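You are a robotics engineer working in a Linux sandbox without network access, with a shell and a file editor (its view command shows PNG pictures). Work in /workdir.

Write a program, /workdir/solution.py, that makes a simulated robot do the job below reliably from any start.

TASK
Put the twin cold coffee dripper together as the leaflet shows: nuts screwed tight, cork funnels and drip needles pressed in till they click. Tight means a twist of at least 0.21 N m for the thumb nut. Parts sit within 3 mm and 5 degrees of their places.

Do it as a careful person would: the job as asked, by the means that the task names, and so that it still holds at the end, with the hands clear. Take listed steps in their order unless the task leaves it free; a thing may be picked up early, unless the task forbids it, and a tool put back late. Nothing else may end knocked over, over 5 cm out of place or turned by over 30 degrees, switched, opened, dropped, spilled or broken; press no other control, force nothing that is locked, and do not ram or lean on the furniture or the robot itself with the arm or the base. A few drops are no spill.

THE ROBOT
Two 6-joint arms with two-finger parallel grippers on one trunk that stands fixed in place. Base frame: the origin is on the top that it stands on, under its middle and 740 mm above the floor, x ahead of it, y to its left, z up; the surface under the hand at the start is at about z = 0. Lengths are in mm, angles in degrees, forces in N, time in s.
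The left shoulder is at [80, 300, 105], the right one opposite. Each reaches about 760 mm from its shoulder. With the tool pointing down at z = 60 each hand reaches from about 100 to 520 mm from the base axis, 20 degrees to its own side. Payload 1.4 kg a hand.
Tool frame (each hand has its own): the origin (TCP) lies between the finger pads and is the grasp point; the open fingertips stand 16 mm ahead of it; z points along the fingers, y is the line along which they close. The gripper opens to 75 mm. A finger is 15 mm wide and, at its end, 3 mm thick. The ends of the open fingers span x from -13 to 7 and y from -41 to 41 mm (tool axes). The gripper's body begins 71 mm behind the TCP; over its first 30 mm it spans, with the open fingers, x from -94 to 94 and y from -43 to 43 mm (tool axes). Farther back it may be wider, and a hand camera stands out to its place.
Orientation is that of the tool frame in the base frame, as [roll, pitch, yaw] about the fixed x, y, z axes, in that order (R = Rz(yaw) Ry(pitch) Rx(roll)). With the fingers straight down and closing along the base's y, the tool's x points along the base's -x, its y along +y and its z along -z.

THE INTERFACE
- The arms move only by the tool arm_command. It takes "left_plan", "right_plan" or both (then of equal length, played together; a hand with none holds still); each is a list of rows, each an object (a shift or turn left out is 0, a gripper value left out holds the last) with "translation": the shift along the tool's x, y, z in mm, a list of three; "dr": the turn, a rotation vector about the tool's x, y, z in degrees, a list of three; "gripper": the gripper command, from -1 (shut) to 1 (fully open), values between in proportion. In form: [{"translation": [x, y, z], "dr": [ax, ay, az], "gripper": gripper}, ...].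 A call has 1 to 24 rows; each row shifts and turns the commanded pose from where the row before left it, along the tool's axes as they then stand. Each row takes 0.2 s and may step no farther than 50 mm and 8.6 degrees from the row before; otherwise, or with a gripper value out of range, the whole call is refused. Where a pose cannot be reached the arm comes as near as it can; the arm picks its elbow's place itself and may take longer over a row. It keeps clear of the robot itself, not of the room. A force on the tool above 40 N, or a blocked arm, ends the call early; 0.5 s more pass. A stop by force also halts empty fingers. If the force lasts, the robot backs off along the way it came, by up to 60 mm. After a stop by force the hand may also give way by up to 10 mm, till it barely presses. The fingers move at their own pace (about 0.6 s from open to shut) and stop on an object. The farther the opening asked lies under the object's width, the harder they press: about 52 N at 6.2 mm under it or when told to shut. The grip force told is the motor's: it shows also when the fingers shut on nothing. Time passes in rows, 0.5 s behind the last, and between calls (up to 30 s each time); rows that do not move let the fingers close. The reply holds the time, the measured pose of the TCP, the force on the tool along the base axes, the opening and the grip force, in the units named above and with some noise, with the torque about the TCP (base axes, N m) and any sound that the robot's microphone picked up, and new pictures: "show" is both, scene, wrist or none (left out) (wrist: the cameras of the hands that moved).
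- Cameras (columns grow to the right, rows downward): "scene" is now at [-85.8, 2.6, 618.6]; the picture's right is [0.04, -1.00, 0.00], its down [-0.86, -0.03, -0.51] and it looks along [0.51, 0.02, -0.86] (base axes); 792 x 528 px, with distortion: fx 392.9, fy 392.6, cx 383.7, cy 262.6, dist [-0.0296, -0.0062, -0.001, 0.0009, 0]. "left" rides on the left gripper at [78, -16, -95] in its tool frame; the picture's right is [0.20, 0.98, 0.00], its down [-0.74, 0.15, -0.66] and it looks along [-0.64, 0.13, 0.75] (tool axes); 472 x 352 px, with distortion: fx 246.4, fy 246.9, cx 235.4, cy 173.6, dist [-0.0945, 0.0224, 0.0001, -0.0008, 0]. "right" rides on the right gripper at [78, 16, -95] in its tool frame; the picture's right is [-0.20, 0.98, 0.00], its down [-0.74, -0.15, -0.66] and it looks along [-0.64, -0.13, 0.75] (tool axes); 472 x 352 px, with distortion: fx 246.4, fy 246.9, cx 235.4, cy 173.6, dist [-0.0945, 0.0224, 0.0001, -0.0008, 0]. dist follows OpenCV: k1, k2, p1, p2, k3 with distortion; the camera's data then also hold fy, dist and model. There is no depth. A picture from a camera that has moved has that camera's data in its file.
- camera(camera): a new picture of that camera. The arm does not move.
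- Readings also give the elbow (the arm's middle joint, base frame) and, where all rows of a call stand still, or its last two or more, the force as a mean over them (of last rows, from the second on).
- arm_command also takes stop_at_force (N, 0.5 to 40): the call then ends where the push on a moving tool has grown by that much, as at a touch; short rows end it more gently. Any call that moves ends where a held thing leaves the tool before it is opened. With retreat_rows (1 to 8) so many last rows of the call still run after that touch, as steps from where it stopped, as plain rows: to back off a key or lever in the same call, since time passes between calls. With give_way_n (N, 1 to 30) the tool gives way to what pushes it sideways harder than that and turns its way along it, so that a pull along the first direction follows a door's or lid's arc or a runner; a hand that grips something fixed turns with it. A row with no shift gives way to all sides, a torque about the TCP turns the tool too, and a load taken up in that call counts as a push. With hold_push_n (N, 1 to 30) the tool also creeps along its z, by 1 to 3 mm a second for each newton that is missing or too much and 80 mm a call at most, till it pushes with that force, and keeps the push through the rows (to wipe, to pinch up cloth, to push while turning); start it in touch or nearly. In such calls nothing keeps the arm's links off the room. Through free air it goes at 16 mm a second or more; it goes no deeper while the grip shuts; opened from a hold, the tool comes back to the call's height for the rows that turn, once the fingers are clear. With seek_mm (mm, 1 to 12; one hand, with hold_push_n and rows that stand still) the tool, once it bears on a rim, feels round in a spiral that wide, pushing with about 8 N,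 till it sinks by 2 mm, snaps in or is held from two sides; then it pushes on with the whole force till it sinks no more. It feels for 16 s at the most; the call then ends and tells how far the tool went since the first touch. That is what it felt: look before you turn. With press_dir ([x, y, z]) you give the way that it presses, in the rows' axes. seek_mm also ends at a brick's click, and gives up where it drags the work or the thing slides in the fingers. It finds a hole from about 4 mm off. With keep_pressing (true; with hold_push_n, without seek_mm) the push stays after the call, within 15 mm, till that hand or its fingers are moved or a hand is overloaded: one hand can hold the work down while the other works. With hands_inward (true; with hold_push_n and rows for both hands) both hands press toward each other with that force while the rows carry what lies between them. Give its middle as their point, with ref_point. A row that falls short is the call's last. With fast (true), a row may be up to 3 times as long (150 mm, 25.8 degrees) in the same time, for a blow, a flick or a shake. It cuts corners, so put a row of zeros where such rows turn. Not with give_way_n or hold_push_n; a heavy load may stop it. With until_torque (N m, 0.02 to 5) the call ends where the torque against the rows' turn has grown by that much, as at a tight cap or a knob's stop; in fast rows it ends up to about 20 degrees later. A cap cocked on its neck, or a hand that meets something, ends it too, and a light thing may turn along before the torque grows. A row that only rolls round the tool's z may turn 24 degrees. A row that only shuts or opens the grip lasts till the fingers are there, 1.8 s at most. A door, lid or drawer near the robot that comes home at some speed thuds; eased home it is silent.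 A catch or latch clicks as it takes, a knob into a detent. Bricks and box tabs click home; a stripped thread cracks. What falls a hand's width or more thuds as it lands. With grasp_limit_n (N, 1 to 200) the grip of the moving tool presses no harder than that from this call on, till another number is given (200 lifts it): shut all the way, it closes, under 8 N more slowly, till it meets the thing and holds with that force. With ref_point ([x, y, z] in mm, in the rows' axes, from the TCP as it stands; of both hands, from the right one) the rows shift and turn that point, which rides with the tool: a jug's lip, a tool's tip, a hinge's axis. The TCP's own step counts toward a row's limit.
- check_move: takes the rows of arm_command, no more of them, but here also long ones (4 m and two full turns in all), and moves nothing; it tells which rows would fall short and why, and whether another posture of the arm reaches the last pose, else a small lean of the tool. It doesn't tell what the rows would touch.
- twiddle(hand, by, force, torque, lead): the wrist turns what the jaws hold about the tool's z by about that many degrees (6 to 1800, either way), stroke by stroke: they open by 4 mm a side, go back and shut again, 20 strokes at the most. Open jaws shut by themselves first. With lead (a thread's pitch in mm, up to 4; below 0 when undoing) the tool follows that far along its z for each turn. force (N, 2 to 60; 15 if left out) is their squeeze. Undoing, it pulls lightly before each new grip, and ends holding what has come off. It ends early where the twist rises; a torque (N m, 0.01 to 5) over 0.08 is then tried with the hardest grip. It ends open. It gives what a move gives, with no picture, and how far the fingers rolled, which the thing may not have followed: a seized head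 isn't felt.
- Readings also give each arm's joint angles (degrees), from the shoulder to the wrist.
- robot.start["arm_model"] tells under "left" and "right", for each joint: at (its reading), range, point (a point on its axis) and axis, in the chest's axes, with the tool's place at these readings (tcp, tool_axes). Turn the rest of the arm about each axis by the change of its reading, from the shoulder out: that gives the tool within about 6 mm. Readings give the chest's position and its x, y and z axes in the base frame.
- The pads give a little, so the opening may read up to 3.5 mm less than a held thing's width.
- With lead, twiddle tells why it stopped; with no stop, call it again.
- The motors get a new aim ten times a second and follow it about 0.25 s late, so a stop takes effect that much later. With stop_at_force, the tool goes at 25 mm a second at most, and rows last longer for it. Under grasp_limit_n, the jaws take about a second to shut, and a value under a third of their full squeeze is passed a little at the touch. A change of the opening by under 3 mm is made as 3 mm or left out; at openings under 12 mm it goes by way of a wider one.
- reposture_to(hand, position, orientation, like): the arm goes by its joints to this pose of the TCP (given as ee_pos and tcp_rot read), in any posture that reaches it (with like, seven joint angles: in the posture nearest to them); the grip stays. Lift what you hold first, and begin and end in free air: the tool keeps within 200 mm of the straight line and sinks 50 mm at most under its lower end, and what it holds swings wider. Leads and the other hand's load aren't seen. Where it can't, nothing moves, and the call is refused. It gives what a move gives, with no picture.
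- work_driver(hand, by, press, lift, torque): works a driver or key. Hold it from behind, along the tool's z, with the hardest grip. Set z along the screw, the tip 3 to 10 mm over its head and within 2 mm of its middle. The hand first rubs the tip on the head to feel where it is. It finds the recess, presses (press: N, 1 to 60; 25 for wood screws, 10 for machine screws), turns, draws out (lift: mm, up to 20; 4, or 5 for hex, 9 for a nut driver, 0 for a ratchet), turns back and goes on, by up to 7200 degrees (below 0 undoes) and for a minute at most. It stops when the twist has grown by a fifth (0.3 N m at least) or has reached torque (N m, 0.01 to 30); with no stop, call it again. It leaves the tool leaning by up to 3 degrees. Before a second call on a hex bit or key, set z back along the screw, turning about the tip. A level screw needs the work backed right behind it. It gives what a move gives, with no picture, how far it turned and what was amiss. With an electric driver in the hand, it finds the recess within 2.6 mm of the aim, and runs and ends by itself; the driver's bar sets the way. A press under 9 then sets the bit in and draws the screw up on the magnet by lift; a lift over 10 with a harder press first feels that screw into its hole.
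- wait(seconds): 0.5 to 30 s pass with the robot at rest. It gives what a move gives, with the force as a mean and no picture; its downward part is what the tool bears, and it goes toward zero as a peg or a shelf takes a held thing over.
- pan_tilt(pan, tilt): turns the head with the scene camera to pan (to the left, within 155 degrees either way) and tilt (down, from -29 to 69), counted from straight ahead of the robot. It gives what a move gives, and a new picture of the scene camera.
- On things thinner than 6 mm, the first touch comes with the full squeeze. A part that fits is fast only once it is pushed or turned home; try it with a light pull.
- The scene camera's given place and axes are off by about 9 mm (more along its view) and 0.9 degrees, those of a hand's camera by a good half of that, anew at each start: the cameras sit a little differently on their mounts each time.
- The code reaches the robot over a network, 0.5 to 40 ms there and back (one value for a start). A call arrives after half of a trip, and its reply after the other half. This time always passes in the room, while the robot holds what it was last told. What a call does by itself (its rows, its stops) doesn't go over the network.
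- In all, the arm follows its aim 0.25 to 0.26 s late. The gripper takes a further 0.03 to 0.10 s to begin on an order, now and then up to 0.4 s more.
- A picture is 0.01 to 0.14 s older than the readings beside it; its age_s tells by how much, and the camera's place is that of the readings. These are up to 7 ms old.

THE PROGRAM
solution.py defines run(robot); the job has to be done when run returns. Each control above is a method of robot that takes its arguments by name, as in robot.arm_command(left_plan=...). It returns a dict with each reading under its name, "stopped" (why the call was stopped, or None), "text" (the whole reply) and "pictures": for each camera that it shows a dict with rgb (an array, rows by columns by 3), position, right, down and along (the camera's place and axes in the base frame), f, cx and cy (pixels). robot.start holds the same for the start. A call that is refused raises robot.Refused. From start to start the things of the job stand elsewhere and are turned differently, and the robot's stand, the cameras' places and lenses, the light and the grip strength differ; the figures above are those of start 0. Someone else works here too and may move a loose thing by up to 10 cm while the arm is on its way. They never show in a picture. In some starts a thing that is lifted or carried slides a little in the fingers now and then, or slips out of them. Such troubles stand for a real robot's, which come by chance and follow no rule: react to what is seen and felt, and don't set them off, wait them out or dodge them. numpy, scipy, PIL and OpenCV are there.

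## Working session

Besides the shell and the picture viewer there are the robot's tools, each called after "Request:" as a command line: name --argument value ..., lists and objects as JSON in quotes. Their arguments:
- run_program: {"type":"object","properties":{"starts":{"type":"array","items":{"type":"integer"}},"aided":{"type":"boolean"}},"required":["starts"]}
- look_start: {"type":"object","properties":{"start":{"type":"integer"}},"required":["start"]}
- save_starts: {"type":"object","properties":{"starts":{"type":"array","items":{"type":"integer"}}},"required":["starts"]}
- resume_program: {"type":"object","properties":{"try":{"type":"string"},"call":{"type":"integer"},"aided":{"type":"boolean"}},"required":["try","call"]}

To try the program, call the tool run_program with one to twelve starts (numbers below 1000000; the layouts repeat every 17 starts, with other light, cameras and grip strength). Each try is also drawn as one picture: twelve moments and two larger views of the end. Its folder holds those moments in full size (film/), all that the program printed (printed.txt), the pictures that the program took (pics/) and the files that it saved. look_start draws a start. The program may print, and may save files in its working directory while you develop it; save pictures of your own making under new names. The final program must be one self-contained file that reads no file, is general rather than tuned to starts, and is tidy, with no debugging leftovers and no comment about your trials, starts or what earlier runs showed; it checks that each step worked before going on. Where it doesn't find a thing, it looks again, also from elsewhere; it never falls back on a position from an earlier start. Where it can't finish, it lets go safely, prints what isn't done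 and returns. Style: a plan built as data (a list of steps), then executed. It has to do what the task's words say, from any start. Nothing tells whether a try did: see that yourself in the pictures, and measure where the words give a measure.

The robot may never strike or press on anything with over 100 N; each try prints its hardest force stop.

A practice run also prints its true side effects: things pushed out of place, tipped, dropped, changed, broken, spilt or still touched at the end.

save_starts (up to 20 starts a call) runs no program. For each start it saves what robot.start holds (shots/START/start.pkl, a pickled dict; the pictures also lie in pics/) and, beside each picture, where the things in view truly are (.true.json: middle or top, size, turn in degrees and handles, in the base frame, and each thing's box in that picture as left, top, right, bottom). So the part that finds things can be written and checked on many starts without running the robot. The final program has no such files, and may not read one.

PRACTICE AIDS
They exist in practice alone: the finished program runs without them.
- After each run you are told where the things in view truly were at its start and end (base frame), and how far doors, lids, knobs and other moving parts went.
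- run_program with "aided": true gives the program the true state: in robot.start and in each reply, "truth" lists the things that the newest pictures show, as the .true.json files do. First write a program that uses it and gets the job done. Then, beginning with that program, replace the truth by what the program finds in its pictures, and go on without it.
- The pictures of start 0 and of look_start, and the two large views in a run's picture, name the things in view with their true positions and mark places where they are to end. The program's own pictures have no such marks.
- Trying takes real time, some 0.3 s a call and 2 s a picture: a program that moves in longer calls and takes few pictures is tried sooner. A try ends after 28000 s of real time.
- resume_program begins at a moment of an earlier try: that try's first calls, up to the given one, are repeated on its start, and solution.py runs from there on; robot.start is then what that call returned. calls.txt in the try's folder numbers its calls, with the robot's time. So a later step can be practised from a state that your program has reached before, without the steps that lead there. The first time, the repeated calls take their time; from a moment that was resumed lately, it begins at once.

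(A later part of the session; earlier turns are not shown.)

```bash
cd /workdir; cat src/f*; sed -n '/^class View/,/^def align/p' src/c*; cat /tmp/gf.py; cat dev/glass_feat.py
```

```text
# ---------------------------------------------------------------------------
# What stands where
# ---------------------------------------------------------------------------
# Things that lie ready in a fixed arrangement: the height at which each stands, and what it holds.
FIXTURES = {
    "base": (0, []),
    "shelf": (12, []),
    "leg rack": (0, [("leg", shift(0, side * 50, 4)) for side in (1, -1)]),
    "needle rack": (0, [("needle", shift(0, side * 28, 8)) for side in (1, -1)]),
}
LOOSE_KINDS = ("tank", "cork", "filter", "lid", "flask", "cup", "nut")  # these stand on the bare table
FLAT_KINDS = (*FIXTURES, "shelf rest")
SURE = {"cup": 0.46, "flask": 0.28, "leg": 0.46, "tank": 0.42}  # credit from which a find counts, where it is less than usual
VIEW_WOBBLE = [0.6, 0.6, 0.6, 0.12, 0.12, 0.12]  # how far one view may be from what its carrier tells


def sure(kind):
    return SURE.get(kind, 0.58)


def vacant(places, things, gap):
    """Which places on the table are at least so far from the things."""
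    free = np.ones(len(places), bool)
    for thing in things:
        free &= thing.distance(places * [1, 1, 0] + UP * (thing.foot[2] + 0.6 * thing.shape.height)) > gap
    return free


def fit_together(views, things, carriers, reaches, move_things=True):
    """Fit the errors of the cameras' carriers, and the places of the things, to all the views at once."""
    poses = [thing.pose for thing in things]
    freedoms = [[15, 15] + [2] * (not thing.shape.round) for thing in things] if move_things else []
    spreads = [carrier.ERROR_SPREAD for carrier in carriers] + [VIEW_WOBBLE] * len(views) + freedoms
    ends = np.cumsum([len(spread) for spread in spreads])
    last = [None] * len(spreads)

    def assign(values):
        parts = np.split(values, ends[:-1])
        changed = [not np.array_equal(part, old) for part, old in zip(parts, last)]
        last[:] = parts
        for carrier, errors in zip(carriers, parts):
            carrier.errors = errors
        for k, view in enumerate(views, len(carriers)):
            if changed[k] or any(changed[:len(carriers)]):
                view.pose = view.carrier.camera(view.reading) @ nudge(parts[k])
        for k, (thing, pose, _) in enumerate(zip(things, poses, freedoms), len(carriers) + len(views)):
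            if changed[k]:
                thing.pose = pose @ standing(*parts[k][:2], 0, *parts[k][2:])

    start = np.zeros(ends[-1])
    start[:ends[len(carriers) - 1]] = np.concatenate([carrier.errors for carrier in carriers])
    pairs = [(view, thing) for view in views for thing in things if len(view.visible_edges(thing, things)[0]) > 10]
    if pairs:
        adjust(pairs, things, assign, np.concatenate(spreads), reaches, start)


def overall_agreement(view, things, others):
    """The share of all the things' edges that a view bears out."""
    shares, counts = np.transpose([view.agreement(thing, others) for thing in things])
    return shares @ counts / max(counts.sum(), 150)


def locate_camera(view, things, target, spread):
    """Correct the pose of a view by the things that it shows, which lie around a target."""
    poses = [thing.pose for thing in things]
    frame = shift(*target - view.eye) @ view.pose
    step = align([view], things, things, frame, spread, (5, 4, 3, 2), search=True)
    for thing, pose in zip(things, poses):
        thing.pose = pose
    view.pose = inv(frame @ nudge(step) @ inv(frame)) @ view.pose


def calibrate(arm, views):
    """Set an arm's errors so that they explain where its camera was found to be."""
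    def misfit(errors):
        arm.errors = errors
        offs = [difference(view.pose, arm.camera(view.reading), view.eye + 300 * view.pose[:3, 2]) for view in views]
        return np.r_[(np.array(offs) / [2, 2, 2, 0.5, 0.5, 0.5]).ravel(), errors / arm.ERROR_SPREAD]

    arm.errors = least_squares(misfit, arm.errors, max_nfev=8).x


def bare_table(view, things):
    """Which pixels show nothing but the table, and which tell nothing because something known is in front."""
    light, red, blue = cv2.split(cv2.GaussianBlur(view.colours(things), (0, 0), 1.5))
    odd = (np.abs(red) > 0.04) | (np.abs(blue) > 0.05) | (blue - red > 0.04) | (light < -0.7) | (light > 0.4)
    odd |= norm(cv2.GaussianBlur(view.grain, (0, 0), 1.0), axis=2) > 0.5
    known = copy(view)
    known.masked = view.masked.copy()
    for thing in things + ROBOT_BODY[1:]:
        known.mask_hull(apply(thing.pose, thing.shape.surface), 7)
    covered = known.masked > 0
    wide = cv2.morphologyEx(np.uint8(~odd | covered), cv2.MORPH_OPEN, cv2.getStructuringElement(cv2.MORPH_ELLIPSE, (15, 15)))
    return (cv2.dilate(wide * ~covered, np.ones((5, 5))) > 0) & ~covered, covered


class Clutter:
    """Whatever else stands on the table: columns on the places that are not bare, as high as they could be."""

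    CELL, CORNER, COUNT = 10.0, np.array([0.0, -900.0, 0.0]), (86, 181, 46)
    TALLEST = 190.0  # in the working area; behind it the leaflets rise higher, leaning back
    BACK, SLOPE = 510.0, 2.2

    def __init__(self, views, things, furniture):
        self.furniture = furniture  # things of a known shape that count as clutter
        points = self.CORNER + self.CELL * np.moveaxis(np.indices(self.COUNT), 0, -1)
        clear, seen = np.zeros((2, *self.COUNT), bool)
        for view in views:
            bare, covered = bare_table(view, things)
            pixels, shown = view.spots(points)
            clear |= shown & (sample(np.float32(bare), pixels) > 0.5)
            seen |= shown & (sample(np.float32(covered), pixels) < 0.5)
        x, height = points[:, :1, :1, 0], points[..., 2]
        taken = ndimage.binary_opening(seen[..., 0] & ~clear[..., 0] & (x[..., 0] > 50), np.ones((3, 3)))
        taken |= ndimage.binary_closing(taken, np.ones((1, 14))) & ~clear[..., 0] & (x[..., 0] > self.BACK)
        possible = taken[..., None] & ~clear & (height <= np.where(x > self.BACK, self.SLOPE * (x - self.BACK), self.TALLEST))
        solid = np.cumsum(possible[..., ::-1], -1)[..., ::-1] > 0
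        for thing in furniture:
            solid |= thing.distance(points) < 0
        self.field = self.CELL * (ndimage.distance_transform_edt(~solid) - ndimage.distance_transform_edt(solid))

    def near(self, points, reach):
        return points[..., 0] > 0

    def distance(self, points):
        index = np.moveaxis((points - self.CORNER) / self.CELL, -1, 0)
        return ndimage.map_coordinates(self.field, index, order=1, mode="nearest") - self.CELL / 2


class World:
    """The things on the table, as far as they have been seen."""

    def __init__(self):
        self.things = []
        self.hints = []  # (credit, thing, eye) for places that deserve a closer look
        self.lost_at = None  # where the last thing went missing
        self.searched = True  # since then
        self.lost_kinds = set()  # parts of these kinds may have landed on their heads
        self.overviews = []  # scene views from before anything was touched
        self.first_seen = []  # the things as they stood when they were found
        self.surveyed = {}  # the poses of the fixtures at the end of the survey, by kind
        self.clutter = None
        self.fitted = {}  # by kind and place

    def of_kind(self, kind):
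        return [thing for thing in self.things if thing.kind == kind]

    @property
    def base(self):
        return self.of_kind("base")[0]

    def seat(self, kind, place):
        return self.base.pose @ shift(0, place, SEATS[kind].height)

    def missing(self, kinds=LOOSE_KINDS):
        return [kind for kind in kinds if len(self.of_kind(kind)) < len(SEATS[kind].places)]

    def level_at(self, place):
        """The height of the top of whatever is under a place."""
        heights = np.arange(0, place[2], 3.0)
        column = np.c_[np.tile(place[:2], (len(heights), 1)), heights]
        return heights[np.min([thing.distance(column) for thing in self.things], 0) < 4].max(initial=0.0)

    def on_base(self, thing):
        return self.base.distance(thing.middle * [1, 1, 0] + 10 * UP) < 10

    def astray(self, thing):
        """Whether a part that is not fitted lies in the way, or does not stand straight."""
        return tilt_of(thing.pose) > 0.5 or self.on_base(thing)

    def near_base(self, places, reach=500):
        return np.abs(apply(inv(self.base.pose), places)[..., 1]) < reach

    def add(self, thing):
        self.things.append(thing)
        self.first_seen.append(thing if thing.kind in FIXTURES else copy(thing))

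    def lose(self, thing):
        DEV("lost", thing.kind, thing.foot)
        self.things.remove(thing)
        self.lost_kinds.add(thing.kind)
        self.lost_at, self.searched, self.hints = thing.middle, False, []

    def map_clutter(self):
        self.clutter = Clutter(self.overviews, self.first_seen, self.find_stand())

    def find_stand(self):
        """The wire stand of the kit to the left, which is too airy to show as clutter; in a list that is empty if it is not there."""
        frame = Thing("frame", self.base.pose @ shift(y=420), Shape([Block(53, 53, 0, 135)]))
        align(self.overviews, [frame], self.first_seen, frame.pose, [25, 25, 0, 0, 0, 2], search=True)
        DEV("stand", inv(self.base.pose)[:2] @ frame.pose[:, 3], [view.bears_out(frame, self.first_seen) for view in self.overviews])
        return [Thing("pump stand", frame.pose)] * any(view.bears_out(frame, self.first_seen) > 0.25 for view in self.overviews)

    def find_fixtures(self, view):
        """Add the fixtures that a scene view shows; tells whether all are known now."""
        colours = view.colours(self.things)
        for kind, (z, contents) in FIXTURES.items():
            if self.of_kind(kind):
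                continue
            if kind == "base":
                yaws, wanted = np.arange(-45, 46, 3.0), on_table
            else:
                yaws = yaw_of(self.base.pose) + np.arange(-24, 25, 3.0)
                wanted = lambda places: self.near_base(places) & vacant(places, self.things, 15)
            finds = find(view, colours, kind, [standing(0, 0, z, yaw) for yaw in yaws], wanted, self.things, most=3)
            DEV("fixture", kind, [(score, thing.foot) for score, thing in finds])
            if not finds or finds[0][0] < 0.5:
                return False
            fixture = finds[0][1]
            for thing in [fixture] + [Thing(name, fixture.pose @ place) for name, place in contents]:
                self.add(thing)
            fit_together([view], self.things, [view.carrier], (3, 2, 1.5))
        return True

    def find_missing(self, view):
        """Add the loose things that a view shows and that are not known yet; a faint one has to be seen from two sides."""
        colours = view.colours(self.things) if self.missing() else None
        for kind in self.missing():
            wanted = lambda places: self.near_base(places) & vacant(places, self.things + ROBOT_BODY, 12)
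            for credit, thing in find(view, colours, kind, [np.eye(4)], wanted, self.things):
                if credit < 0.6 * sure(kind) or not vacant(thing.foot[None], self.things, 12)[0]:
                    continue
                hinted = any(other.kind == kind and norm(other.foot - thing.foot) < 12 and norm(eye - view.eye) > 80 for _, other, eye in self.hints)
                if (hinted or credit > sure(kind)) and kind in self.missing():
                    DEV("found", kind, thing.foot, credit)
                    self.add(thing)
                else:
                    self.hints.append((credit / sure(kind), thing, view.eye))

    def find_fallen(self, view, kind):
        """What in a view could be a missing part, wherever and however it has come to rest, with its share of a sure credit; best first."""
        colours = view.colours(self.things)

        def free(middles):
            room = np.min([thing.distance(middles) for thing in self.things + ROBOT_BODY], 0)
            return (room > 3) & view.unhidden(middles, opaque(self.things))

        finds = find(view, colours, kind, all_stances(kind, 0), free, self.things)
        for flat in self.things:
            top = flat.foot[2] + flat.shape.height
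            if flat.kind in FLAT_KINDS and flat.distance(np.r_[self.lost_at[:2], top]) < 70:
                over = lambda middles: free(middles) & (flat.distance(middles * [1, 1, 0] + top * UP) < 3)
                finds += find(view, colours, kind, all_stances(kind, top), over, self.things, most=3)
        homes = [self.of_kind(rack)[0].pose @ place for rack in FIXTURES for held, place in FIXTURES[rack][1] if held == kind]
        for pose in homes + [self.seat(kind, place) for place in SEATS[kind].places]:
            if all(norm(pose[:3, 3] - other.foot) > 20 for other in self.of_kind(kind)):
                thing = Thing(kind, pose)
                finds.append((refit(view.suited_to(kind), likeness(colours, kind), thing, self.things) or 0.0, thing))
        finds.sort(key=lambda item: -item[0])
        DEV("fallen", kind, [(round(credit, 2), thing.middle, round(tilt_of(thing.pose))) for credit, thing in finds[:4]])
        return [(credit / sure(kind), thing) for credit, thing in finds if credit > 0.6 * sure(kind)]

    def review(self, view, things):
        """Bring the places of things up to date with a view, and lose those that are gone; tells whether all were as known."""
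        colours, as_known = view.colours(self.things), True
        for thing in things:
            trial = copy(thing)
            others = [other for other in self.things if other is not thing]
            if view.unhidden(apply(thing.pose, LOOKS[thing.kind].probes), others).mean() < 0.7:
                continue
            credit = refit(view.suited_to(thing.kind), likeness(colours, thing.kind), trial, others, spread=5)
            DEV("review", thing.kind, thing.foot, trial.foot - thing.foot, credit)
            if credit is not None and credit > 0.6 * sure(thing.kind):
                as_known &= norm(trial.foot - thing.foot) < 8
                thing.pose = trial.pose
            elif credit is not None and credit < 0.4 * sure(thing.kind):
                as_known = False
                self.lose(thing)
        return as_known

    def next_look(self, kinds, views, tried):
        """Where to look for missing things: at the best hint, or where the views show least of the table."""
        for _, thing, _ in sorted(self.hints, key=lambda hint: -hint[0]):
            if thing.kind in kinds and vacant(thing.foot[None], self.things, 12)[0] and all(norm(place - thing.foot) > 40 for place in tried):
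                return thing.foot
        places = np.array([(x, y, 10) for x in range(-30, 740, 20) for y in range(-780, 781, 20)], float)
        places = places[self.near_base(places, 420) & vacant(places, self.things + ROBOT_BODY, 20)]
        looks = sum(view.unhidden(places, self.things) * min(1, 450 / norm(view.eye - places, axis=1).min()) for view in views)
        looks = looks + sum(norm(places - place, axis=1) < 70 for place in tried)
< truncated lines 282-320 >
...e, np.ones_like(image))
        return view

    @property
    def eye(self):
        return self.pose[:3, 3]

    def steepness(self, point):
        return (self.eye - point)[2] / norm(self.eye - point)

    def to_pixels(self, local):
        flat = local[..., :2] / np.maximum(local[..., 2:], 1e-3)
        x, y = flat[..., 0], flat[..., 1]
        r2 = np.minimum(x * x + y * y, 3)
        k1, k2, p1, p2 = self.distortion[:4]
        gain = 1 + r2 * (k1 + r2 * k2)
        bent = [x * gain + 2 * p1 * x * y + p2 * (r2 + 2 * x * x), y * gain + p1 * (r2 + 2 * y * y) + 2 * p2 * x * y]
        return np.stack(bent, -1) * self.focal + self.centre

    def project(self, points):
        return self.to_pixels(apply(inv(self.pose), points))

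    def on_level(self, pixels, z):
        """Where the rays through the pixels meet a level plane; NaN where they do not."""
        matrix = np.array([[self.focal[0], 0, self.centre[0]], [0, self.focal[1], self.centre[1]], [0, 0, 1]])
        flat = cv2.undistortPoints(np.asarray(pixels, float).reshape(-1, 1, 2), matrix, self.distortion)[:, 0]
        rays = np.c_[flat, np.ones(len(flat))] @ self.pose[:3, :3].T
        return self.eye + rays * ((z - self.eye[2]) / np.where(rays[:, 2] < -0.1, rays[:, 2], np.nan))[:, None]

    def pixel_grid(self, step):
        rows, columns = self.masked.shape
        return np.stack(np.meshgrid(np.arange(4, columns - 4, step), np.arange(4, rows - 4, step)), -1).reshape(-1, 2)

    def colours(self, things):
        """Lightness, red over green and green over blue as logarithms, counted from the table's own colour."""
        red, green, blue = cv2.split(np.log(cv2.GaussianBlur(self.rgb.astype(np.float32), (0, 0), 0.8) + 6))
        colours = np.dstack([(red + green + blue) / 3, red - green, green - blue])
        spots = self.on_level(self.pixel_grid(12), 0)
        spots = spots[on_table(spots)]
        spots = spots[self.unhidden(spots, things)]
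        seen = sample(colours, self.project(spots)) if len(spots) > 20 else colours[::12, ::12].reshape(-1, 3)
        greyest = seen[np.argsort(norm(seen[:, 1:], axis=1))[:int(0.7 * len(seen))]]
        return colours - np.median(seen[norm(seen[:, 1:] - np.median(greyest[:, 1:], 0), axis=1) < 0.08], 0)

    def spots(self, points):
        """The pixels of points, and which of them fall within the picture and not on a masked part of it."""
        local = apply(inv(self.pose), points)
        pixels = self.to_pixels(local)
        inside = (local[..., 2] > 20) & ((pixels > 3) & (pixels < np.array(self.rgb.shape[1::-1]) - 4)).all(-1)
        index = np.where(inside[..., None], pixels + 0.5, 0).astype(int)
        return pixels, inside & ((self.masked[index[..., 1], index[..., 0]] == 0) | (local @ self.screen[:3] + self.screen[3] > 0))

    def shows(self, points):
        return self.spots(points)[1]

    def unhidden(self, points, things):
        keep = self.shows(points)
        for thing in things:
            if keep.any() and thing.near_sight(points[keep], self.eye):
                keep[keep] = ~thing.hides(points[keep], self.eye)
        return keep

    def mask_balls(self, balls):
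        local = apply(inv(self.pose), balls[:, :3])
        around = np.array([[np.cos(a), np.sin(a), 0] for a in np.arange(0, 2 * np.pi, 0.5)])
        for centre, radius in zip(local, balls[:, 3]):
            if centre[2] > radius + 20:
                facing = Rotation.align_vectors(centre[None], UP[None])[0].apply(around)
                self.mask_hull(apply(self.pose, centre + radius * facing), 1)

    def mask_hull(self, points, margin):
        hull = cv2.convexHull(np.clip(self.project(points), -2e4, 2e4).round().astype(np.int32))
        cv2.fillConvexPoly(self.masked, hull, 1)
        cv2.polylines(self.masked, [hull], True, 1, 2 * margin + 1)

    def normals(self, points, directions):
        along = self.project(points + 0.2 * directions) - self.project(points)
        return along[..., ::-1] * [1, -1] / np.maximum(norm(along, axis=-1, keepdims=True), 1e-9)

    def contrast(self, pixels, normals, steps):
        """Strength of the edge across the normals at some steps along them, less what runs the other way."""
        pixels, normals = pixels[:, None], normals[:, None]
        gx, gy = (sample(image, pixels + normals * steps[:, None]) * sample(self.gain, pixels) for image in self.gradient)
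        nx, ny = normals[..., :1], normals[..., 1:]
        across, along = (np.sqrt((g * g).mean(-1)) for g in (gx * nx + gy * ny, gx * ny - gy * nx))
        return across - 0.5 * along

    def visible_edges(self, thing, others, pixel_spacing=3.0):
        spacing = np.clip(pixel_spacing * norm(thing.foot - self.eye) / self.focal[0], 1.0, 12.0)
        points, directions = thing.edges(self.eye, spacing)
        keep = self.unhidden(points, [other for other in others if other is not thing])
        return points[keep], directions[keep]

    def nearest_edges(self, points, normals, reach):
        """Offsets in pixels from the points to the nearest strong edges, and their strengths."""
        steps = np.arange(-reach - 0.5, reach + 0.6, 0.5)
        profile = self.contrast(self.project(points), normals, steps)
        peaks = (profile[:, 1:-1] >= profile[:, :-2]) & (profile[:, 1:-1] > profile[:, 2:])
        merit = peaks * np.minimum(profile[:, 1:-1], 12) * np.exp(-((steps[1:-1] / reach) ** 2))
        best, rows = merit.argmax(1) + 1, np.arange(len(points))
        before, top, after = (profile[rows, best + k] for k in (-1, 0, 1))
        offsets = steps[best] + 0.25 * (before - after) / np.minimum(before - 2 * top + after, -1e-6)
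        return np.clip(offsets, -reach, reach), np.where(merit.max(1) > 0, top, 0)

    def evidence(self, points, directions, reach):
        """Normal equations for a small motion of the points in the camera's frame."""
        if not len(points):
            return np.zeros((6, 6)), np.zeros(6)
        normals = self.normals(points, directions)
        offsets, strengths = self.nearest_edges(points, normals, reach)
        local = apply(inv(self.pose), points)
        pixels = self.to_pixels(local)
        slope = np.stack([((self.to_pixels(local + 0.01 * axis) - pixels) * normals).sum(1) / 0.01 for axis in np.eye(3)], 1)
        jacobian = np.c_[slope, np.radians(np.cross(local, slope))]
        weights = np.clip(strengths - FAINT_EDGE, 0, 3) / 3 / (1 + (offsets / max(0.4, reach / 3)) ** 2)
        return jacobian.T @ (jacobian * weights[:, None]), jacobian.T @ (weights * offsets)

    def agreement(self, thing, others, reach=1.0):
        """Share of the thing's visible edges that the picture bears out, and how many there are."""
        points, directions = self.visible_edges(thing, others)
        if not len(points):
            return 0.0, 0
        offsets, strengths = self.nearest_edges(points, self.normals(points, directions), reach + 1)
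        return float(np.mean((np.abs(offsets) < reach) & (strengths > 2 * FAINT_EDGE))), len(points)

    def alignment(self, points, normals, grain=None):
        """From -1 to 1, how well the picture's edges run across the normals at each of a stack of point sets."""
        pixels, shown = self.spots(points)
        return shown * (sample(self.grain if grain is None else grain, pixels) * doubled(normals)).sum(-1)

    def bears_out(self, thing, others):
        """From 0 to 1, how well a thing's edges match those of the picture in place and direction."""
        points, directions = self.visible_edges(thing, others)
        if not len(points):
            return 0.0
        return max(0.0, self.alignment(points, self.normals(points, directions)).mean()) * np.sqrt(self.agreement(thing, others)[0])

    def support(self, thing, others):
        """How many more points of a thing's edges the picture speaks for than against, allowing them a pixel's play."""
        points, directions = self.visible_edges(thing, others)
        normals, pixels = self.normals(points, directions), self.project(points)
        best = np.max([(sample(self.grain, pixels + step * normals) * doubled(normals)).sum(-1) for step in (-1.2, 0, 1.2)], 0)
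        return (np.clip(1.3 * best, -0.3, 1) - 0.4).sum()

    def rate(self, points, directions, frame, steps, blur):
        """How well edge points lie on the blurred edges of the picture after each of some steps for nudge() in a frame."""
        grain = cv2.GaussianBlur(self.grain * ((self.masked == 0) | (blur < 1.2))[..., None], (0, 0), blur)
        normals, local, rates = self.normals(points, directions), apply(inv(frame), points), []
        for some in np.array_split(steps, len(steps) // 200 + 1):
            turns = frame[:3, :3] @ Rotation.from_rotvec(some[:, 3:], degrees=True).as_matrix()
            moved = local @ turns.transpose(0, 2, 1) + apply(frame, some[:, :3])[:, None]
            rates.append(self.alignment(moved, normals, grain).sum(1))
        return np.concatenate(rates)


FAINT_EDGE = 0.7


def doubled(normals):
    return np.c_[normals[:, 0] ** 2 - normals[:, 1] ** 2, 2 * normals[:, 0] * normals[:, 1]]


def on_table(points):
    """Which points are over the part of the table that the arms can reach."""
    with np.errstate(invalid="ignore"):
        return (points[..., 0] > -70) & (points[..., 0] < 780) & (np.abs(points[..., 1]) < 820)


def sample(image, pixels):
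    flat = np.ascontiguousarray(pixels, np.float32).reshape(-1, 2)
    padded = np.resize(flat, (len(flat) // 1024 + 1, 1024, 2))
    values = cv2.remap(image, padded, None, cv2.INTER_LINEAR, borderMode=cv2.BORDER_REPLICATE)
    return values.reshape(padded.shape[0] * 1024, -1)[:len(flat)].reshape(pixels.shape[:-1] + image.shape[2:])


def adjust(pairs, others, assign, spread, reaches, start=None):
    """Fit parameters so that things lie on their edges in the pictures.

    pairs lists (view, thing); assign(values) sets the poses of both from the parameters,
    whose prior is zero with the given spread. Returns their values.
    """
    spread = np.asarray(spread, float)
    values = np.zeros(len(spread)) if start is None else np.array(start, float)

    def relative(trial):
        assign(trial)
        return inv([view.pose for view, thing in pairs]) @ [thing.pose for view, thing in pairs]

    for reach in reaches:
        back = inv(relative(values))
        motions = np.array([relative(values + 1e-3 * unit) @ back for unit in np.eye(len(values))])
        spin = np.degrees(motions[..., [2, 0, 1], [1, 2, 0]] - motions[..., [1, 2, 0], [2, 0, 1]]) / 2
        slopes = np.concatenate([motions[..., :3, 3], spin], -1) / 1e-3
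        assign(values)
        matrix, vector = np.diag(spread ** -2), -values * spread ** -2
        for k, (view, thing) in enumerate(pairs):
            information, pull = view.evidence(*view.visible_edges(thing, others), reach)
            matrix += slopes[:, k] @ information @ slopes[:, k].T
            vector += slopes[:, k] @ pull
        values = values + np.linalg.solve(matrix, vector)
    assign(values)
    return values


def best_step(views, things, others, frame, spread):
    """Search, from blurred to sharp, for the nudge() in a frame that puts the things' edges on those of the pictures."""
    edges = [np.vstack([np.hstack(view.visible_edges(thing, others, 5)) for thing in things]) for view in views]
    edges = [lines[::len(lines) // 350 + 1] for lines in edges]
    random, count = np.random.default_rng(0), min(2500, 12 ** np.count_nonzero(spread))
    steps = random.normal(size=(count, 6)) * spread
    for blur in (5, 4, 3, 2, 1.5, 1):
        rates = sum(view.rate(lines[:, :3], lines[:, 3:], frame, steps, blur) for view, lines in zip(views, edges))
        best = steps[np.argsort(-rates)[:10 + count // 100]]
        scatter = random.normal(size=(count // 4 + 30, len(best))) @ (best - best.mean(0)) * 0.6 / np.sqrt(len(best))
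        jitter = random.normal(size=scatter.shape) * spread * 0.02 * blur
        steps = np.vstack([best, best[random.integers(len(best), size=len(scatter))] + scatter + jitter])
    return best[0] * (rates.max() > 0)


def align(views, things, others, frame, spread, reaches=(3, 2, 1.5, 1.5), search=False):
import pickle,numpy as np
np.set_printoptions(precision=2,suppress=True,linewidth=200)
F=pickle.load(open('/workdir/dev/glass_f.pkl','rb'))
def rep(name,f):
    for sc in (True,False):
        p=np.array([f(x) for x in F if x['scene']==sc and x['tag']=='pos']);n=np.array([f(x) for x in F if x['scene']==sc and x['tag']=='neg']);r=np.array([f(x) for x in F if x['scene']==sc and x['tag']=='rnd'])
        print(f'{name:14s}','scene' if sc else 'hand ',len(p),'pos',np.percentile(p,[0,2,5,10,25,50]),len(n),'neg',np.percentile(n,[50,90,99,100]),len(r),'rnd',np.percentile(r,[50,90,99,100]))
rep('old',lambda x:x['c'])
def T(x,w=3,out=False,s=1.):
    d=x['prof'][:,4-w:5+w].sum(1);d=d[x['out']] if out else d
    return np.tanh(d/s).sum()/max(len(d),0.7*x['total']*(0.8 if out else 1))
if __name__=='__main__':
  for w in (1,2,3,4): rep(f'w{w}',lambda x:T(x,w))
  rep('w3 out',lambda x:T(x,3,True))
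  for k in (0.3,0.45):
    rep(f'sum{k}',lambda x:x['c']+k*max(T(x,3)-0.25,0))
  rep('sum lin',lambda x:x['c']+0.25*T(x,3))
  for x in F:
    if x['tag']=='pos' and x['c']<0.2: print(x['run'],x['name'],round(x['c'],2),round(T(x),2),round(x['mv']),end=' | ')
exec(open('/workdir/dev/glass_eval.py').read().split("if __name__=='__main__':\n  out=[];rng")[0])
C=sorted(sum([pickle.load(open(f'/workdir/dev/glass_c{k}.pkl','rb')) for k in (0,1)],[]),key=lambda c:c[0])
F=[];last=None;moved={r:'lost flask' in open(f'/workdir/runs/{r}/log.txt').read() and r!='060_start70' for r in {d['run'] for d in D}}
for n,tag,pose,c,idx,mv in C:
    if moved[D[n]['run']] or D[n]['run'] in('060_start75','060_start76') and tag!='pos': continue
    if n!=last:
        v,things=mk(D[n]);last=n;sv=v.suited_to('flask');col=v.colours(things);tint=likeness(col,'flask')
    t=Thing('flask',pose);others=opaque([o for k,o in enumerate(things) if k!=idx])
    P,Dr=sv.visible_edges(t,others)
    if len(P)<8: continue
    px=v.project(P);nn=v.normals(P,Dr);nn=nn*np.sign(((px-v.project(t.middle))*nn).sum(1))[:,None]
    steps=np.arange(-4,4.1,1.);G=np.dstack([g[...,0] for g in sv.gradient])
    prof=-(sample(G,px[:,None]+nn[:,None]*steps[:,None])*nn[:,None]).sum(-1)/8
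    hull=cv2.convexHull(np.float32(v.project(t.edges(v.eye,2)[0])));out=np.array([cv2.pointPolygonTest(hull,(float(a),float(b)),True)<1.0 for a,b in px])
    total=len(t.edges(v.eye,np.clip(3*norm(t.foot-v.eye)/v.focal[0],1,12))[0])
    probes=apply(t.pose,LOOKS['flask'].probes);sh=v.unhidden(probes,others)
    F.append(dict(n=n,tag=tag,c=c,prof=prof,out=out,total=total,mv=mv,b=sv.bears_out(t,others),col=sample(tint,v.project(probes[sh])).mean() if sh.any() else 0,scene=D[n]['tag']=='scene',pose=pose,run=D[n]['run'],name=D[n]['tag']))
pickle.dump(F,open('/workdir/dev/glass_f.pkl','wb'))
```

```bash
cd /workdir; cat src/i*; cat src/h*; cat src/z*
```

```text
# ---------------------------------------------------------------------------
# Getting about, and looking around
# ---------------------------------------------------------------------------
CAMERA_DOUBT = [2, 2, 2, 0.3, 0.3, 0.3]  # how far off a calibrated camera may still be
BORNE_OUT = 0.85  # the share of its usual credit that an examined part needs


class Workplace:
    """The robot at its table. One arm works at a time; the other is parked behind its shoulder."""

    def __init__(self, robot):
        self.robot, self.world = robot, World()
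        self.arms = [Arm(robot, name) for name in SIDES]
        self.head = Head(robot, self.arms)

    @property
    def arm(self):
        return self.arms[0]

    def use(self, arm):
        if arm is not self.arm:
            self.park()
            self.arms.reverse()

    def park(self):
        self.go(PARKED[self.arm.side], rest=0)

    def clearance(self, arm, opening=FULL_OPENING):
        cargo = apply(arm.grip, arm.load.shape.surface) if arm.load else None
        return Clearance(arm, self.world.things, self.world.clutter, arm.opening if arm.load else max(opening, arm.opening), cargo)

    def go(self, posture, opening=None, **options):
        """Take the arm to a posture by a free way, halting briefly at each corner."""
        route = find_route(self.arm.aim, within_range(posture), self.clearance(self.arm, opening or 0))
        DEV("route", len(route), posture)
        self.arm.bias = np.zeros(6)
        return self.arm.follow(np.repeat(route, 2, 0)[:-1], opening, **options)

    def go_and_look(self, posture, opening=None):
        return self.arm.view(self.go(posture, opening, rest=2, show="wrist"))

    def viewpoint(self, arm, target, distance, postures=(), eyes=()):
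        """The best posture from which a hand's camera sees a place, and its merit; unlike some postures, and away from some eyes."""
        grids = np.meshgrid(np.arange(0, 360, 20.0), [20.0, 35.0, 50.0, 65.0, 80.0], np.arange(0, 360, 30.0), [0.0, 50.0, 100.0])
        azimuth, elevation, roll, further = (grid.ravel() for grid in grids)
        cameras = shift(*target) @ turn(Z, azimuth) @ turn(Y, 90 + elevation)
        sights = cameras[:, :3, 2].copy()
        cameras[:, :3, 3] -= (distance + further)[:, None] * sights
        cameras = cameras @ turn(Z, roll) @ turn(X, -15)
        joints = arm.joints_for(cameras @ inv(arm.mount))
        merits = 0.5 * elevation - 0.03 * travel(joints, arm.aim) - 0.4 * further
        if len(postures):
            merits += 0.6 * np.min([np.minimum(norm((joints - other)[:, 3:], axis=1), 70) for other in postures], 0)
        if len(eyes):
            merits += 70 * np.min([np.minimum(norm(sights - (target - eye) / norm(target - eye), axis=1), 0.8) for eye in eyes], 0)
        usable, clearance = np.flatnonzero((arm.margin(joints) > 4) & (elevation > 30 - 0.1 * target[2])), self.clearance(arm)
        for k in usable[np.argsort(-merits[usable])]:
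            hidden = any(thing.hides(target[None], cameras[k, :3, 3])[0] for thing in self.world.things + ROBOT_BODY
                         if thing.distance(target) > 0)
            if not hidden and (clearance(joints[k]) > TRAVEL_ROOM + 15).all():
                return merits[k], joints[k]
        return NO_MERIT, None

    def look_at(self, target, distance, earlier=()):
        """A picture of a place by the hand that is better placed for it, from another side than earlier ones; None where there is none."""
        options = [(*self.viewpoint(arm, target, distance, eyes=[view.eye for view in earlier]), arm) for arm in self.arms]
        merit, posture, arm = max(options, key=lambda option: option[0] + 12 * (option[2] is self.arm))
        if posture is not None:
            self.use(arm)
            return self.go_and_look(posture, FULL_OPENING)

    def look_from_head(self, target):
        self.park()
        view = self.head.look(np.degrees(np.arctan2(target[1], target[0] + 40)))
        locate_camera(view, self.world.things, self.world.base.foot, CAMERA_DOUBT)
        return view

    def survey(self):
        """Find out where things are, and where the hands and cameras truly are."""
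        world = self.world
        for arm in self.arms:
            mounted = arm.find_camera_mount(self.robot.start)
            arm.resync()
            arm.follow([np.r_[arm.aim[0], TRAVEL_POSTURE[1:]], np.r_[90 * arm.side, TRAVEL_POSTURE[1:]], PARKED[arm.side]], FULL_OPENING)
            if not mounted:
                arm.find_camera_mount(self.robot.camera(camera=arm.name))
        pan, tilt = self.robot.start["head pan, tilt"]
        views = [self.head.look(pan + aside, tilt) for aside in (0, -35, 35)]
        overview = next((view for view in views if world.find_fixtures(view)), None)
        if overview is None:
            raise Trouble("the base, the shelf and the racks are not all to be seen")
        world.find_missing(overview)
        fit_together([overview], world.things, [self.head], (3, 2, 1.5))
        for view in views:
            if view is not overview:
                view.pose = self.head.camera(view.reading)
                locate_camera(view, world.things, world.base.foot, CAMERA_DOUBT)
                world.find_missing(view)
        world.overviews = views
        world.map_clutter()
        DEV("view", "overview", overview, world.things, world.things)
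        close_ups = []
        for arm in sorted(self.arms, key=lambda arm: arm.side * world.base.foot[1]):
            self.use(arm)
            close_ups += self.calibration_views()
        fit_together([overview] + close_ups, world.things, [self.head, *self.arms], (4, 3, 2, 2, 1.5, 1.5))
        for view in views:
            if view is not overview:
                locate_camera(view, world.things, world.base.foot, CAMERA_DOUBT)
        for view in close_ups:
            DEV("view", "calibration", view, world.things, world.things)
            world.find_missing(view)
        self.search(views + close_ups)
        world.map_clutter()
        world.surveyed = {thing.kind: thing.pose for thing in world.things if thing.kind in FIXTURES}
        DEV("world", self)

    def calibration_views(self):
        """Calibrate the arm at work on three views of the base from different sides."""
        arm, things, target = self.arm, self.world.things, self.world.base.foot + 20 * UP
        views, tried = [], []
        for distance in (340, 300, 260, 320, 280, 340):
            _, posture = self.viewpoint(arm, target, distance, tried)
            if posture is None:
                continue
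            tried.append(posture)
            view = self.go_and_look(posture)
            locate_camera(view, things, target, [9, 9, 6, 1.5, 1.5, 1.5] if views else [26, 26, 14, 4, 4, 4])
            DEV("calibration", arm.name, overall_agreement(view, things, things))
            if overall_agreement(view, things, things) > 0.3:
                views.append(view)
                calibrate(arm, views)
            if len(views) == 3:
                return views
        raise Trouble(f"the {arm.name} hand's camera does not make out the base")

    def search(self, views=()):
        """Look around for the missing parts; if one has been lost, there first, and also for fallen ones."""
        world, views, tried, doubted = self.world, list(views), [], []
        for number in range(16):
            missing = world.missing(SEATS)
            if not missing:
                break
            if world.lost_at is not None and number == 1:
                view = self.look_from_head(world.lost_at)
            else:
                place = world.lost_at if world.lost_at is not None and number == 0 else world.next_look(missing, views, tried)
                tried.append(np.r_[place[:2], world.level_at(place) + 15])
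                DEV("search", missing, tried[-1])
                view = self.look_at(tried[-1], 230, views[-2:])
            if view:
                views.append(view)
                world.find_missing(view)
                DEV("view", "search", view, world.things, world.things)
                for kind in world.missing(SEATS) if world.lost_at is not None else ():
                    self.follow_up(world.find_fallen(view, kind), doubted)
        world.searched = True

    def follow_up(self, finds, doubted):
        """Examine the likeliest of some finds that have not been doubted before, and keep the first that is borne out."""
        for _ in range(2):
            glimpse, find = next((item for item in finds if all(norm(item[1].middle - place) > 20 for place in doubted)), (0, None))
            if find:
                doubted.append(find.middle)
                seen, credit = self.examine(find)
                if max(credit, 1.1 * np.sqrt(max(credit, 0) * glimpse)) > BORNE_OUT:
                    return self.world.things.append(seen)

    def examine(self, thing):
        """A copy of a part as pictures from two sides show it, and its credit as a share of that which makes a find sure."""
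        others, views = [other for other in self.world.things if other is not thing], []
        top = np.r_[thing.middle[:2], apply(thing.pose, thing.shape.surface)[:, 2].max() - 2]
        for _ in range(2):
            view = self.look_at(top, 150 + 0.6 * thing.shape.extent, views)
            if view:
                locate_camera(view, others, top, CAMERA_DOUBT)
                views.append(view)
        if not views:
            raise Trouble(f"neither hand's camera gets a view of the {thing.kind}")
        seen = fit_freely(views, thing, others)
        credit = overall_credit(views, seen, others)
        DEV("examined", thing.kind, thing.middle, seen.middle, tilt_of(seen.pose), credit)
        DEV("truth", self.arm, seen)
        [DEV("view", "examine", view, [seen], others) for view in views]
        return seen, credit / sure(thing.kind)


# ---------------------------------------------------------------------------
# The plan
# ---------------------------------------------------------------------------
@dataclass(frozen=True)
class Seat:
    """Where a kind of part goes, with heights counted from the table or, for the way in, from the seat."""
    places: tuple  # distances to the left of the base's middle
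    height: float
    rims: tuple  # where the part meets the rims that it has to pass
    holder: str  # the part that it moves with
    play: float  # by how much it may stand off there
    beside: tuple = ()  # kinds of parts that the fingers come close to
    pecks: int = 7  # tries at a rim before it is taken anew
    shove: float = 3.0  # N that may help it past a rim
    lead: float = 0.0  # by how much the part would land short of its place, along the hand's heading
    stop: float = 0.0  # where the fingers let go
    rest: float = 0.0  # where it then stays till it is fastened
    fastening: str = None  # the action that fastens it
    force: float = 0.0  # N that the arm has to be good for in that
    handle: str = None  # how it is held for that, if not as it is carried


STATIONS, POSTS = (STATION, -STATION), (POST, -POST)
STUD_HEIGHT = 130.0  # of the middle of a leg's stud over its foot
SEATS = {
    "flask": Seat(STATIONS, 19, (5,), "base", 0.8, shove=4, lead=0.7),
    "cork": Seat(STATIONS, 83.5, (7.5,), "flask", 0.3, ("flask",), stop=5, rest=1.5, fastening="press", force=22, handle="cork's top"),
    "leg": Seat(POSTS, 8, (16,), "shelf", 0.6, shove=6, lead=1.0),
    "shelf": Seat((0.0,), 126, (26,), "base", 2.0, ("leg",), shove=4),
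    "nut": Seat(POSTS, 136, (16,), "leg", 0.2, ("shelf", "leg"), stop=6, rest=6, fastening="tighten"),
    "cup": Seat(STATIONS, 118, (18,), "shelf", 0.6, ("nut", "shelf"), lead=-0.3),
    "filter": Seat(STATIONS, 140, (46,), "cup", 0.6, ("shelf", "cup"), lead=0.6),
    "tank": Seat(STATIONS, 179, (24, 7), "cup", 0.8, ("shelf", "filter", "cup")),
    "needle": Seat(STATIONS, 212, (62, 16), "tank", 0.3, ("cup", "tank"), pecks=20, shove=0, lead=0.5, rest=1, fastening="press", force=18),
    "lid": Seat(STATIONS, 267, (34, 7.5), "tank", 0.4, ("needle", "tank"), lead=-0.6, stop=5),
}


@dataclass(frozen=True)
class Step:
    action: str  # a method of Job
    kind: str
    place: float

    @property
    def key(self):
        return self.kind, self.place

    def __str__(self):
        side = "left " if self.place > 0 else "right " if self.place < 0 else ""
        return f"{self.action} the {side}{self.kind}"


def build_plan():
    """The steps in the order of the leaflet."""
    return [Step(action, kind, place) for kind, seat in SEATS.items() for place in seat.places for action in ("fit", seat.fastening) if action]


class Sighting:
    """The dripper as a hand's camera sees it, with each part standing off its holder as the picture tells."""

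    ARM_SPREAD = np.array([2.5, 2.5, 2, 0.35, 0.35, 0.35])

    def __init__(self, world, view, step):
        self.world, self.key = world, step.key
        self.frame = shift(*world.seat(*self.key)[:3, 3])
        self.copies = {thing: copy(thing) for thing in world.things}
        self.parts = {key: thing for key, thing in world.fitted.items() if key[1] * step.place >= 0}
        self.fixtures = [thing for thing in world.things if thing.kind in ("base", "leg rack", "needle rack")]
        self.keys = list({*self.parts, self.key})
        plays = [SEATS[key[0]].play * (1 if key in self.parts else 0.3) for key in self.keys]
        shown, scene = [self.copies[thing] for thing in self.fixtures + list(self.parts.values())], list(self.copies.values())
        start = align([view], shown, scene, self.frame, self.ARM_SPREAD, (4,), search=True)
        spread = np.r_[self.ARM_SPREAD, np.outer(plays, [1, 1, 0.15]).ravel()]
        pairs = [(view.suited_to(thing.kind), thing) for thing in shown]
        adjust(pairs, scene, self.assign, spread, (5, 4, 3, 2, 1.5), np.r_[start, np.zeros(3 * len(plays))])
        DEV("locate", difference(self.common, np.eye(4), self.frame[:3, 3]), overall_agreement(view, shown, scene), {key: offset[:2] for key, offset in self.offsets.items() if norm(offset) > 0.4})
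        DEV("view", "seat", view, shown, scene)

    def assign(self, values):
        self.common = self.frame @ nudge(values[:6]) @ inv(self.frame)
        self.offsets = dict(zip(self.keys, values[6:].reshape(-1, 3)))
        for thing in self.fixtures:
            self.copies[thing].pose = self.common @ thing.pose
        for key, thing in self.parts.items():
            motion = self.motion(*key)
            if thing.kind == "leg":  # its foot stays in the slot
                stud = thing.foot + STUD_HEIGHT * UP
                motion = nudge(np.r_[0, 0, 0, np.degrees(np.cross(UP, apply(motion, stud) - stud) / STUD_HEIGHT)], thing.foot)
            self.copies[thing].pose = self.common @ motion @ thing.pose

    def motion(self, kind, place):
        """How a part stands off from where it belongs on the base."""
        key = kind, place * (kind != "shelf")
        if key not in self.offsets:
            return np.eye(4)
        seat, (x, y, yaw) = self.world.seat(*key), self.offsets[key]
        return self.motion(SEATS[kind].holder, place) @ seat @ standing(x, y, 0, yaw) @ inv(seat)

    def seat(self):
        return self.common @ self.motion(*self.key) @ self.world.seat(*self.key)


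def run(robot):
    job, plan = Job(robot), build_plan()
    try:
        job.survey()
        while plan:
            job.attempt(plan[0])
            plan.pop(0)
    except Exception as trouble:
        print(f"Stopped, because {trouble}. Not done: {', '.join(map(str, plan))}.")
    if job.world.clutter:
        job.withdraw()
```

```bash
cd /workdir; sed -n '1,48p' src/c*; tail -8 src/f*;  sed -n '/^def align/,$p' src/c*; export OMP_NUM_THREADS=1; python3 /tmp/gf.py | cut -c1-220
```

```text
# ---------------------------------------------------------------------------
# Pictures, and fitting the edges of known shapes to them
# ---------------------------------------------------------------------------
class View:
    """One picture with the pose of the camera that took it, and what carried that camera."""

    def __init__(self, picture, carrier=None):
        self.rgb, self.carrier = picture["rgb"], carrier
        self.pose = shift(*picture["position"])
        self.pose[:3, :3] = Rotation.from_matrix(np.c_[picture["right"], picture["down"], picture["along"]]).as_matrix()
        self.reading = self.pose  # what the carrier needs to tell where its camera was
        self.focal = np.array([picture["f"], picture.get("fy", picture["f"])])
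        self.centre = np.array([picture["cx"], picture["cy"]])
        self.distortion = np.asarray(picture.get("dist", np.zeros(5)), float)
        self.masked = np.zeros(self.rgb.shape[:2], np.uint8)
        self.screen = np.zeros(4)  # a plane in the camera's frame, in front of which nothing is masked
        image = cv2.GaussianBlur(self.rgb.astype(np.float32), (0, 0), 0.6)
        self.take_edges(image, 10 / np.sqrt(cv2.GaussianBlur(image, (0, 0), 1.5) + 8))

    def take_edges(self, image, gain):
        """The gain evens out the picture's grain between light and shade."""
        self.gradient, self.gain = [cv2.Sobel(image, -1, dx, 1 - dx) / 8 for dx in (1, 0)], gain
        gx, gy = (gradient * gain for gradient in self.gradient)
        tensor = np.dstack([(gx * gx - gy * gy).mean(2), (2 * gx * gy).mean(2)])
        self.grain = tensor / (norm(tensor, axis=2, keepdims=True) + 4)  # edge directions, by twice their angle

    def suited_to(self, kind):
        """This view, or for a glass vessel one whose edges are mostly those of its tint."""
        if not SHAPES[kind].clear:
            return self
        levels, view = 20 * np.sqrt(self.rgb.astype(np.float32) + 8), copy(self)
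        light = cv2.GaussianBlur(levels.mean(2), (0, 0), 0.6)
        if kind == "flask":
            green = cv2.GaussianBlur(levels @ np.float32([-0.5, 1, -0.5]), (0, 0), 1.0)
            image = np.dstack([8 * cv2.GaussianBlur(np.clip(green - np.median(green), -4, 7), (0, 0), 1.2), 0.5 * light])
        else:
            image = np.dstack([cv2.GaussianBlur(levels @ np.float32([-1, 0, 1]), (0, 0), 0.8), 0.3 * light])
        view.take_edges(image, np.ones_like(image))
        return view

    @property
    def eye(self):
        return self.pose[:3, 3]

    def steepness(self, point):
        return (self.eye - point)[2] / norm(self.eye - point)
        places = np.array([(x, y, 10) for x in range(-30, 740, 20) for y in range(-780, 781, 20)], float)
        places = places[self.near_base(places, 420) & vacant(places, self.things + ROBOT_BODY, 20)]
        looks = sum(view.unhidden(places, self.things) * min(1, 450 / norm(view.eye - places, axis=1).min()) for view in views)
        looks = looks + sum(norm(places - place, axis=1) < 70 for place in tried)
        need = np.exp(-3.0 * looks) * np.where(self.clutter.distance(places) > -25, 1, 0.02)
        if self.lost_at is not None:
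            need *= 1 + 40 * np.exp(-(norm((places - self.lost_at)[:, :2], axis=1) / 120) ** 4)
        return places[(np.exp(-norm(places[:, None] - places, axis=2) / 60) @ need).argmax()]
def align(views, things, others, frame, spread, reaches=(3, 2, 1.5, 1.5), search=False):
    """Move things together onto their edges. The spread is that of shifts and turns in a frame; the step made there is returned."""
    poses, spread = [thing.pose for thing in things], np.asarray(spread, float)

    def assign(step):
        for thing, pose in zip(things, poses):
            thing.pose = frame @ nudge(step) @ inv(frame) @ pose

    start = best_step(views, things, others, frame, spread) if search else None
    return adjust([(view, thing) for view in views for thing in things], others, assign, np.maximum(spread, 1e-3), reaches, start)
old            scene 155 pos [0.15 0.19 0.28 0.34 0.38 0.43] 36 neg [0.06 0.13 0.21 0.22] 168 rnd [0.04 0.09 0.15 0.15]
old            hand  227 pos [0.05 0.13 0.17 0.21 0.26 0.32] 161 neg [0.03 0.08 0.23 0.27] 547 rnd [0.04 0.1  0.15 0.19]
w1             scene 155 pos [0.46 0.48 0.56 0.6  0.65 0.68] 36 neg [0.1  0.26 0.36 0.38] 168 rnd [0.02 0.23 0.41 0.63]
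w1             hand  227 pos [-0.12  0.05  0.16  0.32  0.46  0.56] 161 neg [0.05 0.18 0.33 0.34] 547 rnd [0.   0.21 0.34 0.46]
w2             scene 155 pos [0.52 0.57 0.66 0.71 0.76 0.78] 36 neg [0.13 0.28 0.43 0.45] 168 rnd [0.02 0.27 0.47 0.65]
w2             hand  227 pos [-0.12  0.09  0.22  0.44  0.59  0.7 ] 161 neg [0.05 0.2  0.37 0.39] 547 rnd [0.   0.23 0.4  0.59]
w3             scene 155 pos [0.55 0.6  0.69 0.73 0.79 0.81] 36 neg [0.14 0.3  0.45 0.45] 168 rnd [0.02 0.29 0.49 0.63]
w3             hand  227 pos [-0.1   0.09  0.27  0.52  0.67  0.76] 161 neg [0.06 0.21 0.38 0.42] 547 rnd [0.01 0.26 0.42 0.78]
w4             scene 155 pos [0.56 0.61 0.7  0.72 0.8  0.83] 36 neg [0.14 0.3  0.43 0.43] 168 rnd [0.03 0.32 0.51 0.6 ]
w4             hand  227 pos [-0.11  0.08  0.32  0.56  0.72  0.79] 161 neg [0.06 0.23 0.4  0.44] 547 rnd [0.01 0.28 0.46 0.9 ]
w3 out         scene 155 pos [0.67 0.75 0.79 0.85 0.93 0.96] 36 neg [0.13 0.33 0.5  0.52] 168 rnd [0.03 0.35 0.56 0.57]
w3 out         hand  227 pos [-0.02  0.09  0.26  0.57  0.78  0.87] 161 neg [0.08 0.31 0.47 0.57] 547 rnd [0.01 0.29 0.46 0.74]
sum0.3         scene 155 pos [0.26 0.29 0.46 0.51 0.56 0.6 ] 36 neg [0.06 0.15 0.23 0.23] 168 rnd [0.04 0.1  0.19 0.27]
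sum0.3         hand  227 pos [0.13 0.17 0.24 0.3  0.39 0.47] 161 neg [0.03 0.09 0.25 0.28] 547 rnd [0.04 0.1  0.18 0.32]
sum0.45        scene 155 pos [0.31 0.34 0.53 0.59 0.64 0.69] 36 neg [0.06 0.15 0.25 0.26] 168 rnd [0.04 0.11 0.22 0.32]
sum0.45        hand  227 pos [0.14 0.19 0.26 0.34 0.45 0.56] 161 neg [0.03 0.09 0.25 0.3 ] 547 rnd [0.04 0.11 0.2  0.4 ]
sum lin        scene 155 pos [0.31 0.34 0.49 0.54 0.59 0.64] 36 neg [0.08 0.17 0.28 0.29] 168 rnd [0.04 0.14 0.24 0.31]
sum lin        hand  227 pos [0.13 0.2  0.28 0.34 0.43 0.51] 161 neg [0.04 0.12 0.28 0.33] 547 rnd [0.04 0.13 0.22 0.36]
052_start31 v009_approach.jpg 0.17 0.67 2 | 052_start31 v010_look.jpg 0.17 0.56 3 | 052_start32 v017_approach.jpg 0.17 0.72 7 | 052_start34 v008_approach.jpg 0.17 0.67 5 | 052_start36 scene 0.17 0.61 8 | 052_start36 scen
```

```bash
cd /workdir; grep -n "^take flask\|^review flask\|TROUBLE\|^pinpoint\|^truth" runs/060_start71/log.txt | head -70 | cut -c1-170; ls runs/060_start71 | head -60 | tr '\n' ' '
```

```text
93:take flask [454.36 525.09   0.  ] left 58.12 15.0 30.0 to [360.16 332.71  19.  ] 0.0
96:review flask [454.36 525.09   0.  ] [-1.18 -0.78  0.  ] 0.24
101:review flask [453.18 524.32   0.  ] [-0.03 -0.02  0.  ] 0.26
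102:pinpoint [-2.46 -0.9  -1.16]
147:take flask [306.17 -46.86   0.  ] left 51.71 38.0 -80.0 to [360.56 232.71  19.  ] 0.0
150:review flask [306.17 -46.86   0.  ] [ 2.2  -5.35  0.  ] 0.28
154:review flask [308.37 -52.21   0.  ] [-5.   12.96  0.  ] 0.21
157:take flask [303.37 -39.25   0.  ] left 52.24 30.0 -90.0 to [360.56 232.71  19.  ] 0.0
160:review flask [303.37 -39.25   0.  ] [  3.58 -12.11   0.  ] 0.19
163:take flask [306.96 -51.36   0.  ] left 51.16 38.0 -90.0 to [360.56 232.71  19.  ] 0.0
166:review flask [306.96 -51.36   0.  ] [ 2.63 -0.52  0.  ] 0.26
170:review flask [309.59 -51.88   0.  ] [-5.32 14.35  0.  ] 0.17
173:take flask [304.27 -37.54   0.  ] left 52.74 30.0 -90.0 to [360.56 232.71  19.  ] 0.0
176:review flask [304.27 -37.54   0.  ] [  2.24 -12.04   0.  ] 0.26
178:take flask [306.51 -49.58   0.  ] left 51.55 38.0 -80.0 to [360.56 232.71  19.  ] 0.0
181:review flask [306.51 -49.58   0.  ] [ 1.57 -1.91  0.  ] 0.31
184:review flask [308.07 -51.49   0.  ] [-5.14 12.74  0.  ] 0.22
187:take flask [302.93 -38.75   0.  ] left 52.39 30.0 -90.0 to [360.56 232.71  19.  ] 0.0
190:review flask [302.93 -38.75   0.  ] [  4.19 -14.4    0.  ] 0.24
192:take flask [307.13 -53.15   0.  ] left 51.17 38.0 -90.0 to [360.56 232.71  19.  ] 0.0
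195:review flask [307.13 -53.15   0.  ] [0.91 0.58 0.  ] 0.25
198:review flask [308.03 -52.57   0.  ] [-3.83 14.27  0.  ] 0.17
201:take flask [304.2  -38.31   0.  ] left 52.51 30.0 -90.0 to [360.56 232.71  19.  ] 0.0
204:review flask [304.2  -38.31   0.  ] [  1.24 -13.94   0.  ] 0.22
206:take flask [305.44 -52.25   0.  ] left 51.18 38.0 -90.0 to [360.56 232.71  19.  ] 0.0
209:review flask [305.44 -52.25   0.  ] [3.47 0.23 0.  ] 0.28
212:review flask [308.91 -52.02   0.  ] [-5.23 13.61  0.  ] 0.16
213:pinpoint [-2.53  4.32 -0.41]
263:pinpoint [ 0.02  0.17 -0.29]
334:pinpoint [ 0.05  0.17 -0.23]
407:pinpoint [-0.18 -0.02  0.02]
460:pinpoint [-1.42 -0.48  1.06]
510:pinpoint [-0.42  1.97  1.21]
561:pinpoint [ 0.03 -0.28 -0.03]
694:pinpoint [ 0.02  0.01 -0.07]
863:pinpoint [-1.12  0.81  1.04]
917:pinpoint [ 0.59  2.13 -1.24]
972:pinpoint [-0.71  2.82  1.8 ]
1024:pinpoint [ 0.91  1.06 -0.97]
1079:pinpoint [-1.38  0.26  0.76]
1147:pinpoint [ 0.76 -0.34 -0.52]
1226:pinpoint [ 1.39 -1.24 -0.84]
1327:pinpoint [ 0.99 -1.2  -0.73]
1434:pinpoint [-1.42  0.24  0.66]
1490:pinpoint [ 1.25 -0.84 -1.03]
calls.txt film film.png log.txt pics printed.txt solution.py state_108.pkl state_121.pkl state_137.pkl state_152.pkl state_168.pkl state_184.pkl state_22.pkl state_233.pkl state_261.pkl state_309.pkl state_326.pkl state_344.pkl state_360.pkl state_378.pkl state_38.pkl state_401.pkl state_426.pkl state_453.pkl state_470.pkl state_494.pkl state_511.pkl state_528.pkl state_68.pkl state_81.pkl state_94.pkl v001_overview.jpg v002_calibration.jpg v003_calibration.jpg v004_calibration.jpg v005_calibration.jpg v006_calibration.jpg v007_calibration.jpg v008_search.jpg v009_approach.jpg v010_look.jpg v011_inhand.jpg v012_inhand.jpg v013_inhand.jpg v014_seat.jpg v015_seat.jpg v016_verify.jpg v017_approach.jpg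 v018_look.jpg v019_approach.jpg v020_approach.jpg v021_look.jpg v022_approach.jpg v023_approach.jpg v024_look.jpg v025_approach.jpg v026_approach.jpg v027_look.jpg v028_approach.jpg 
```

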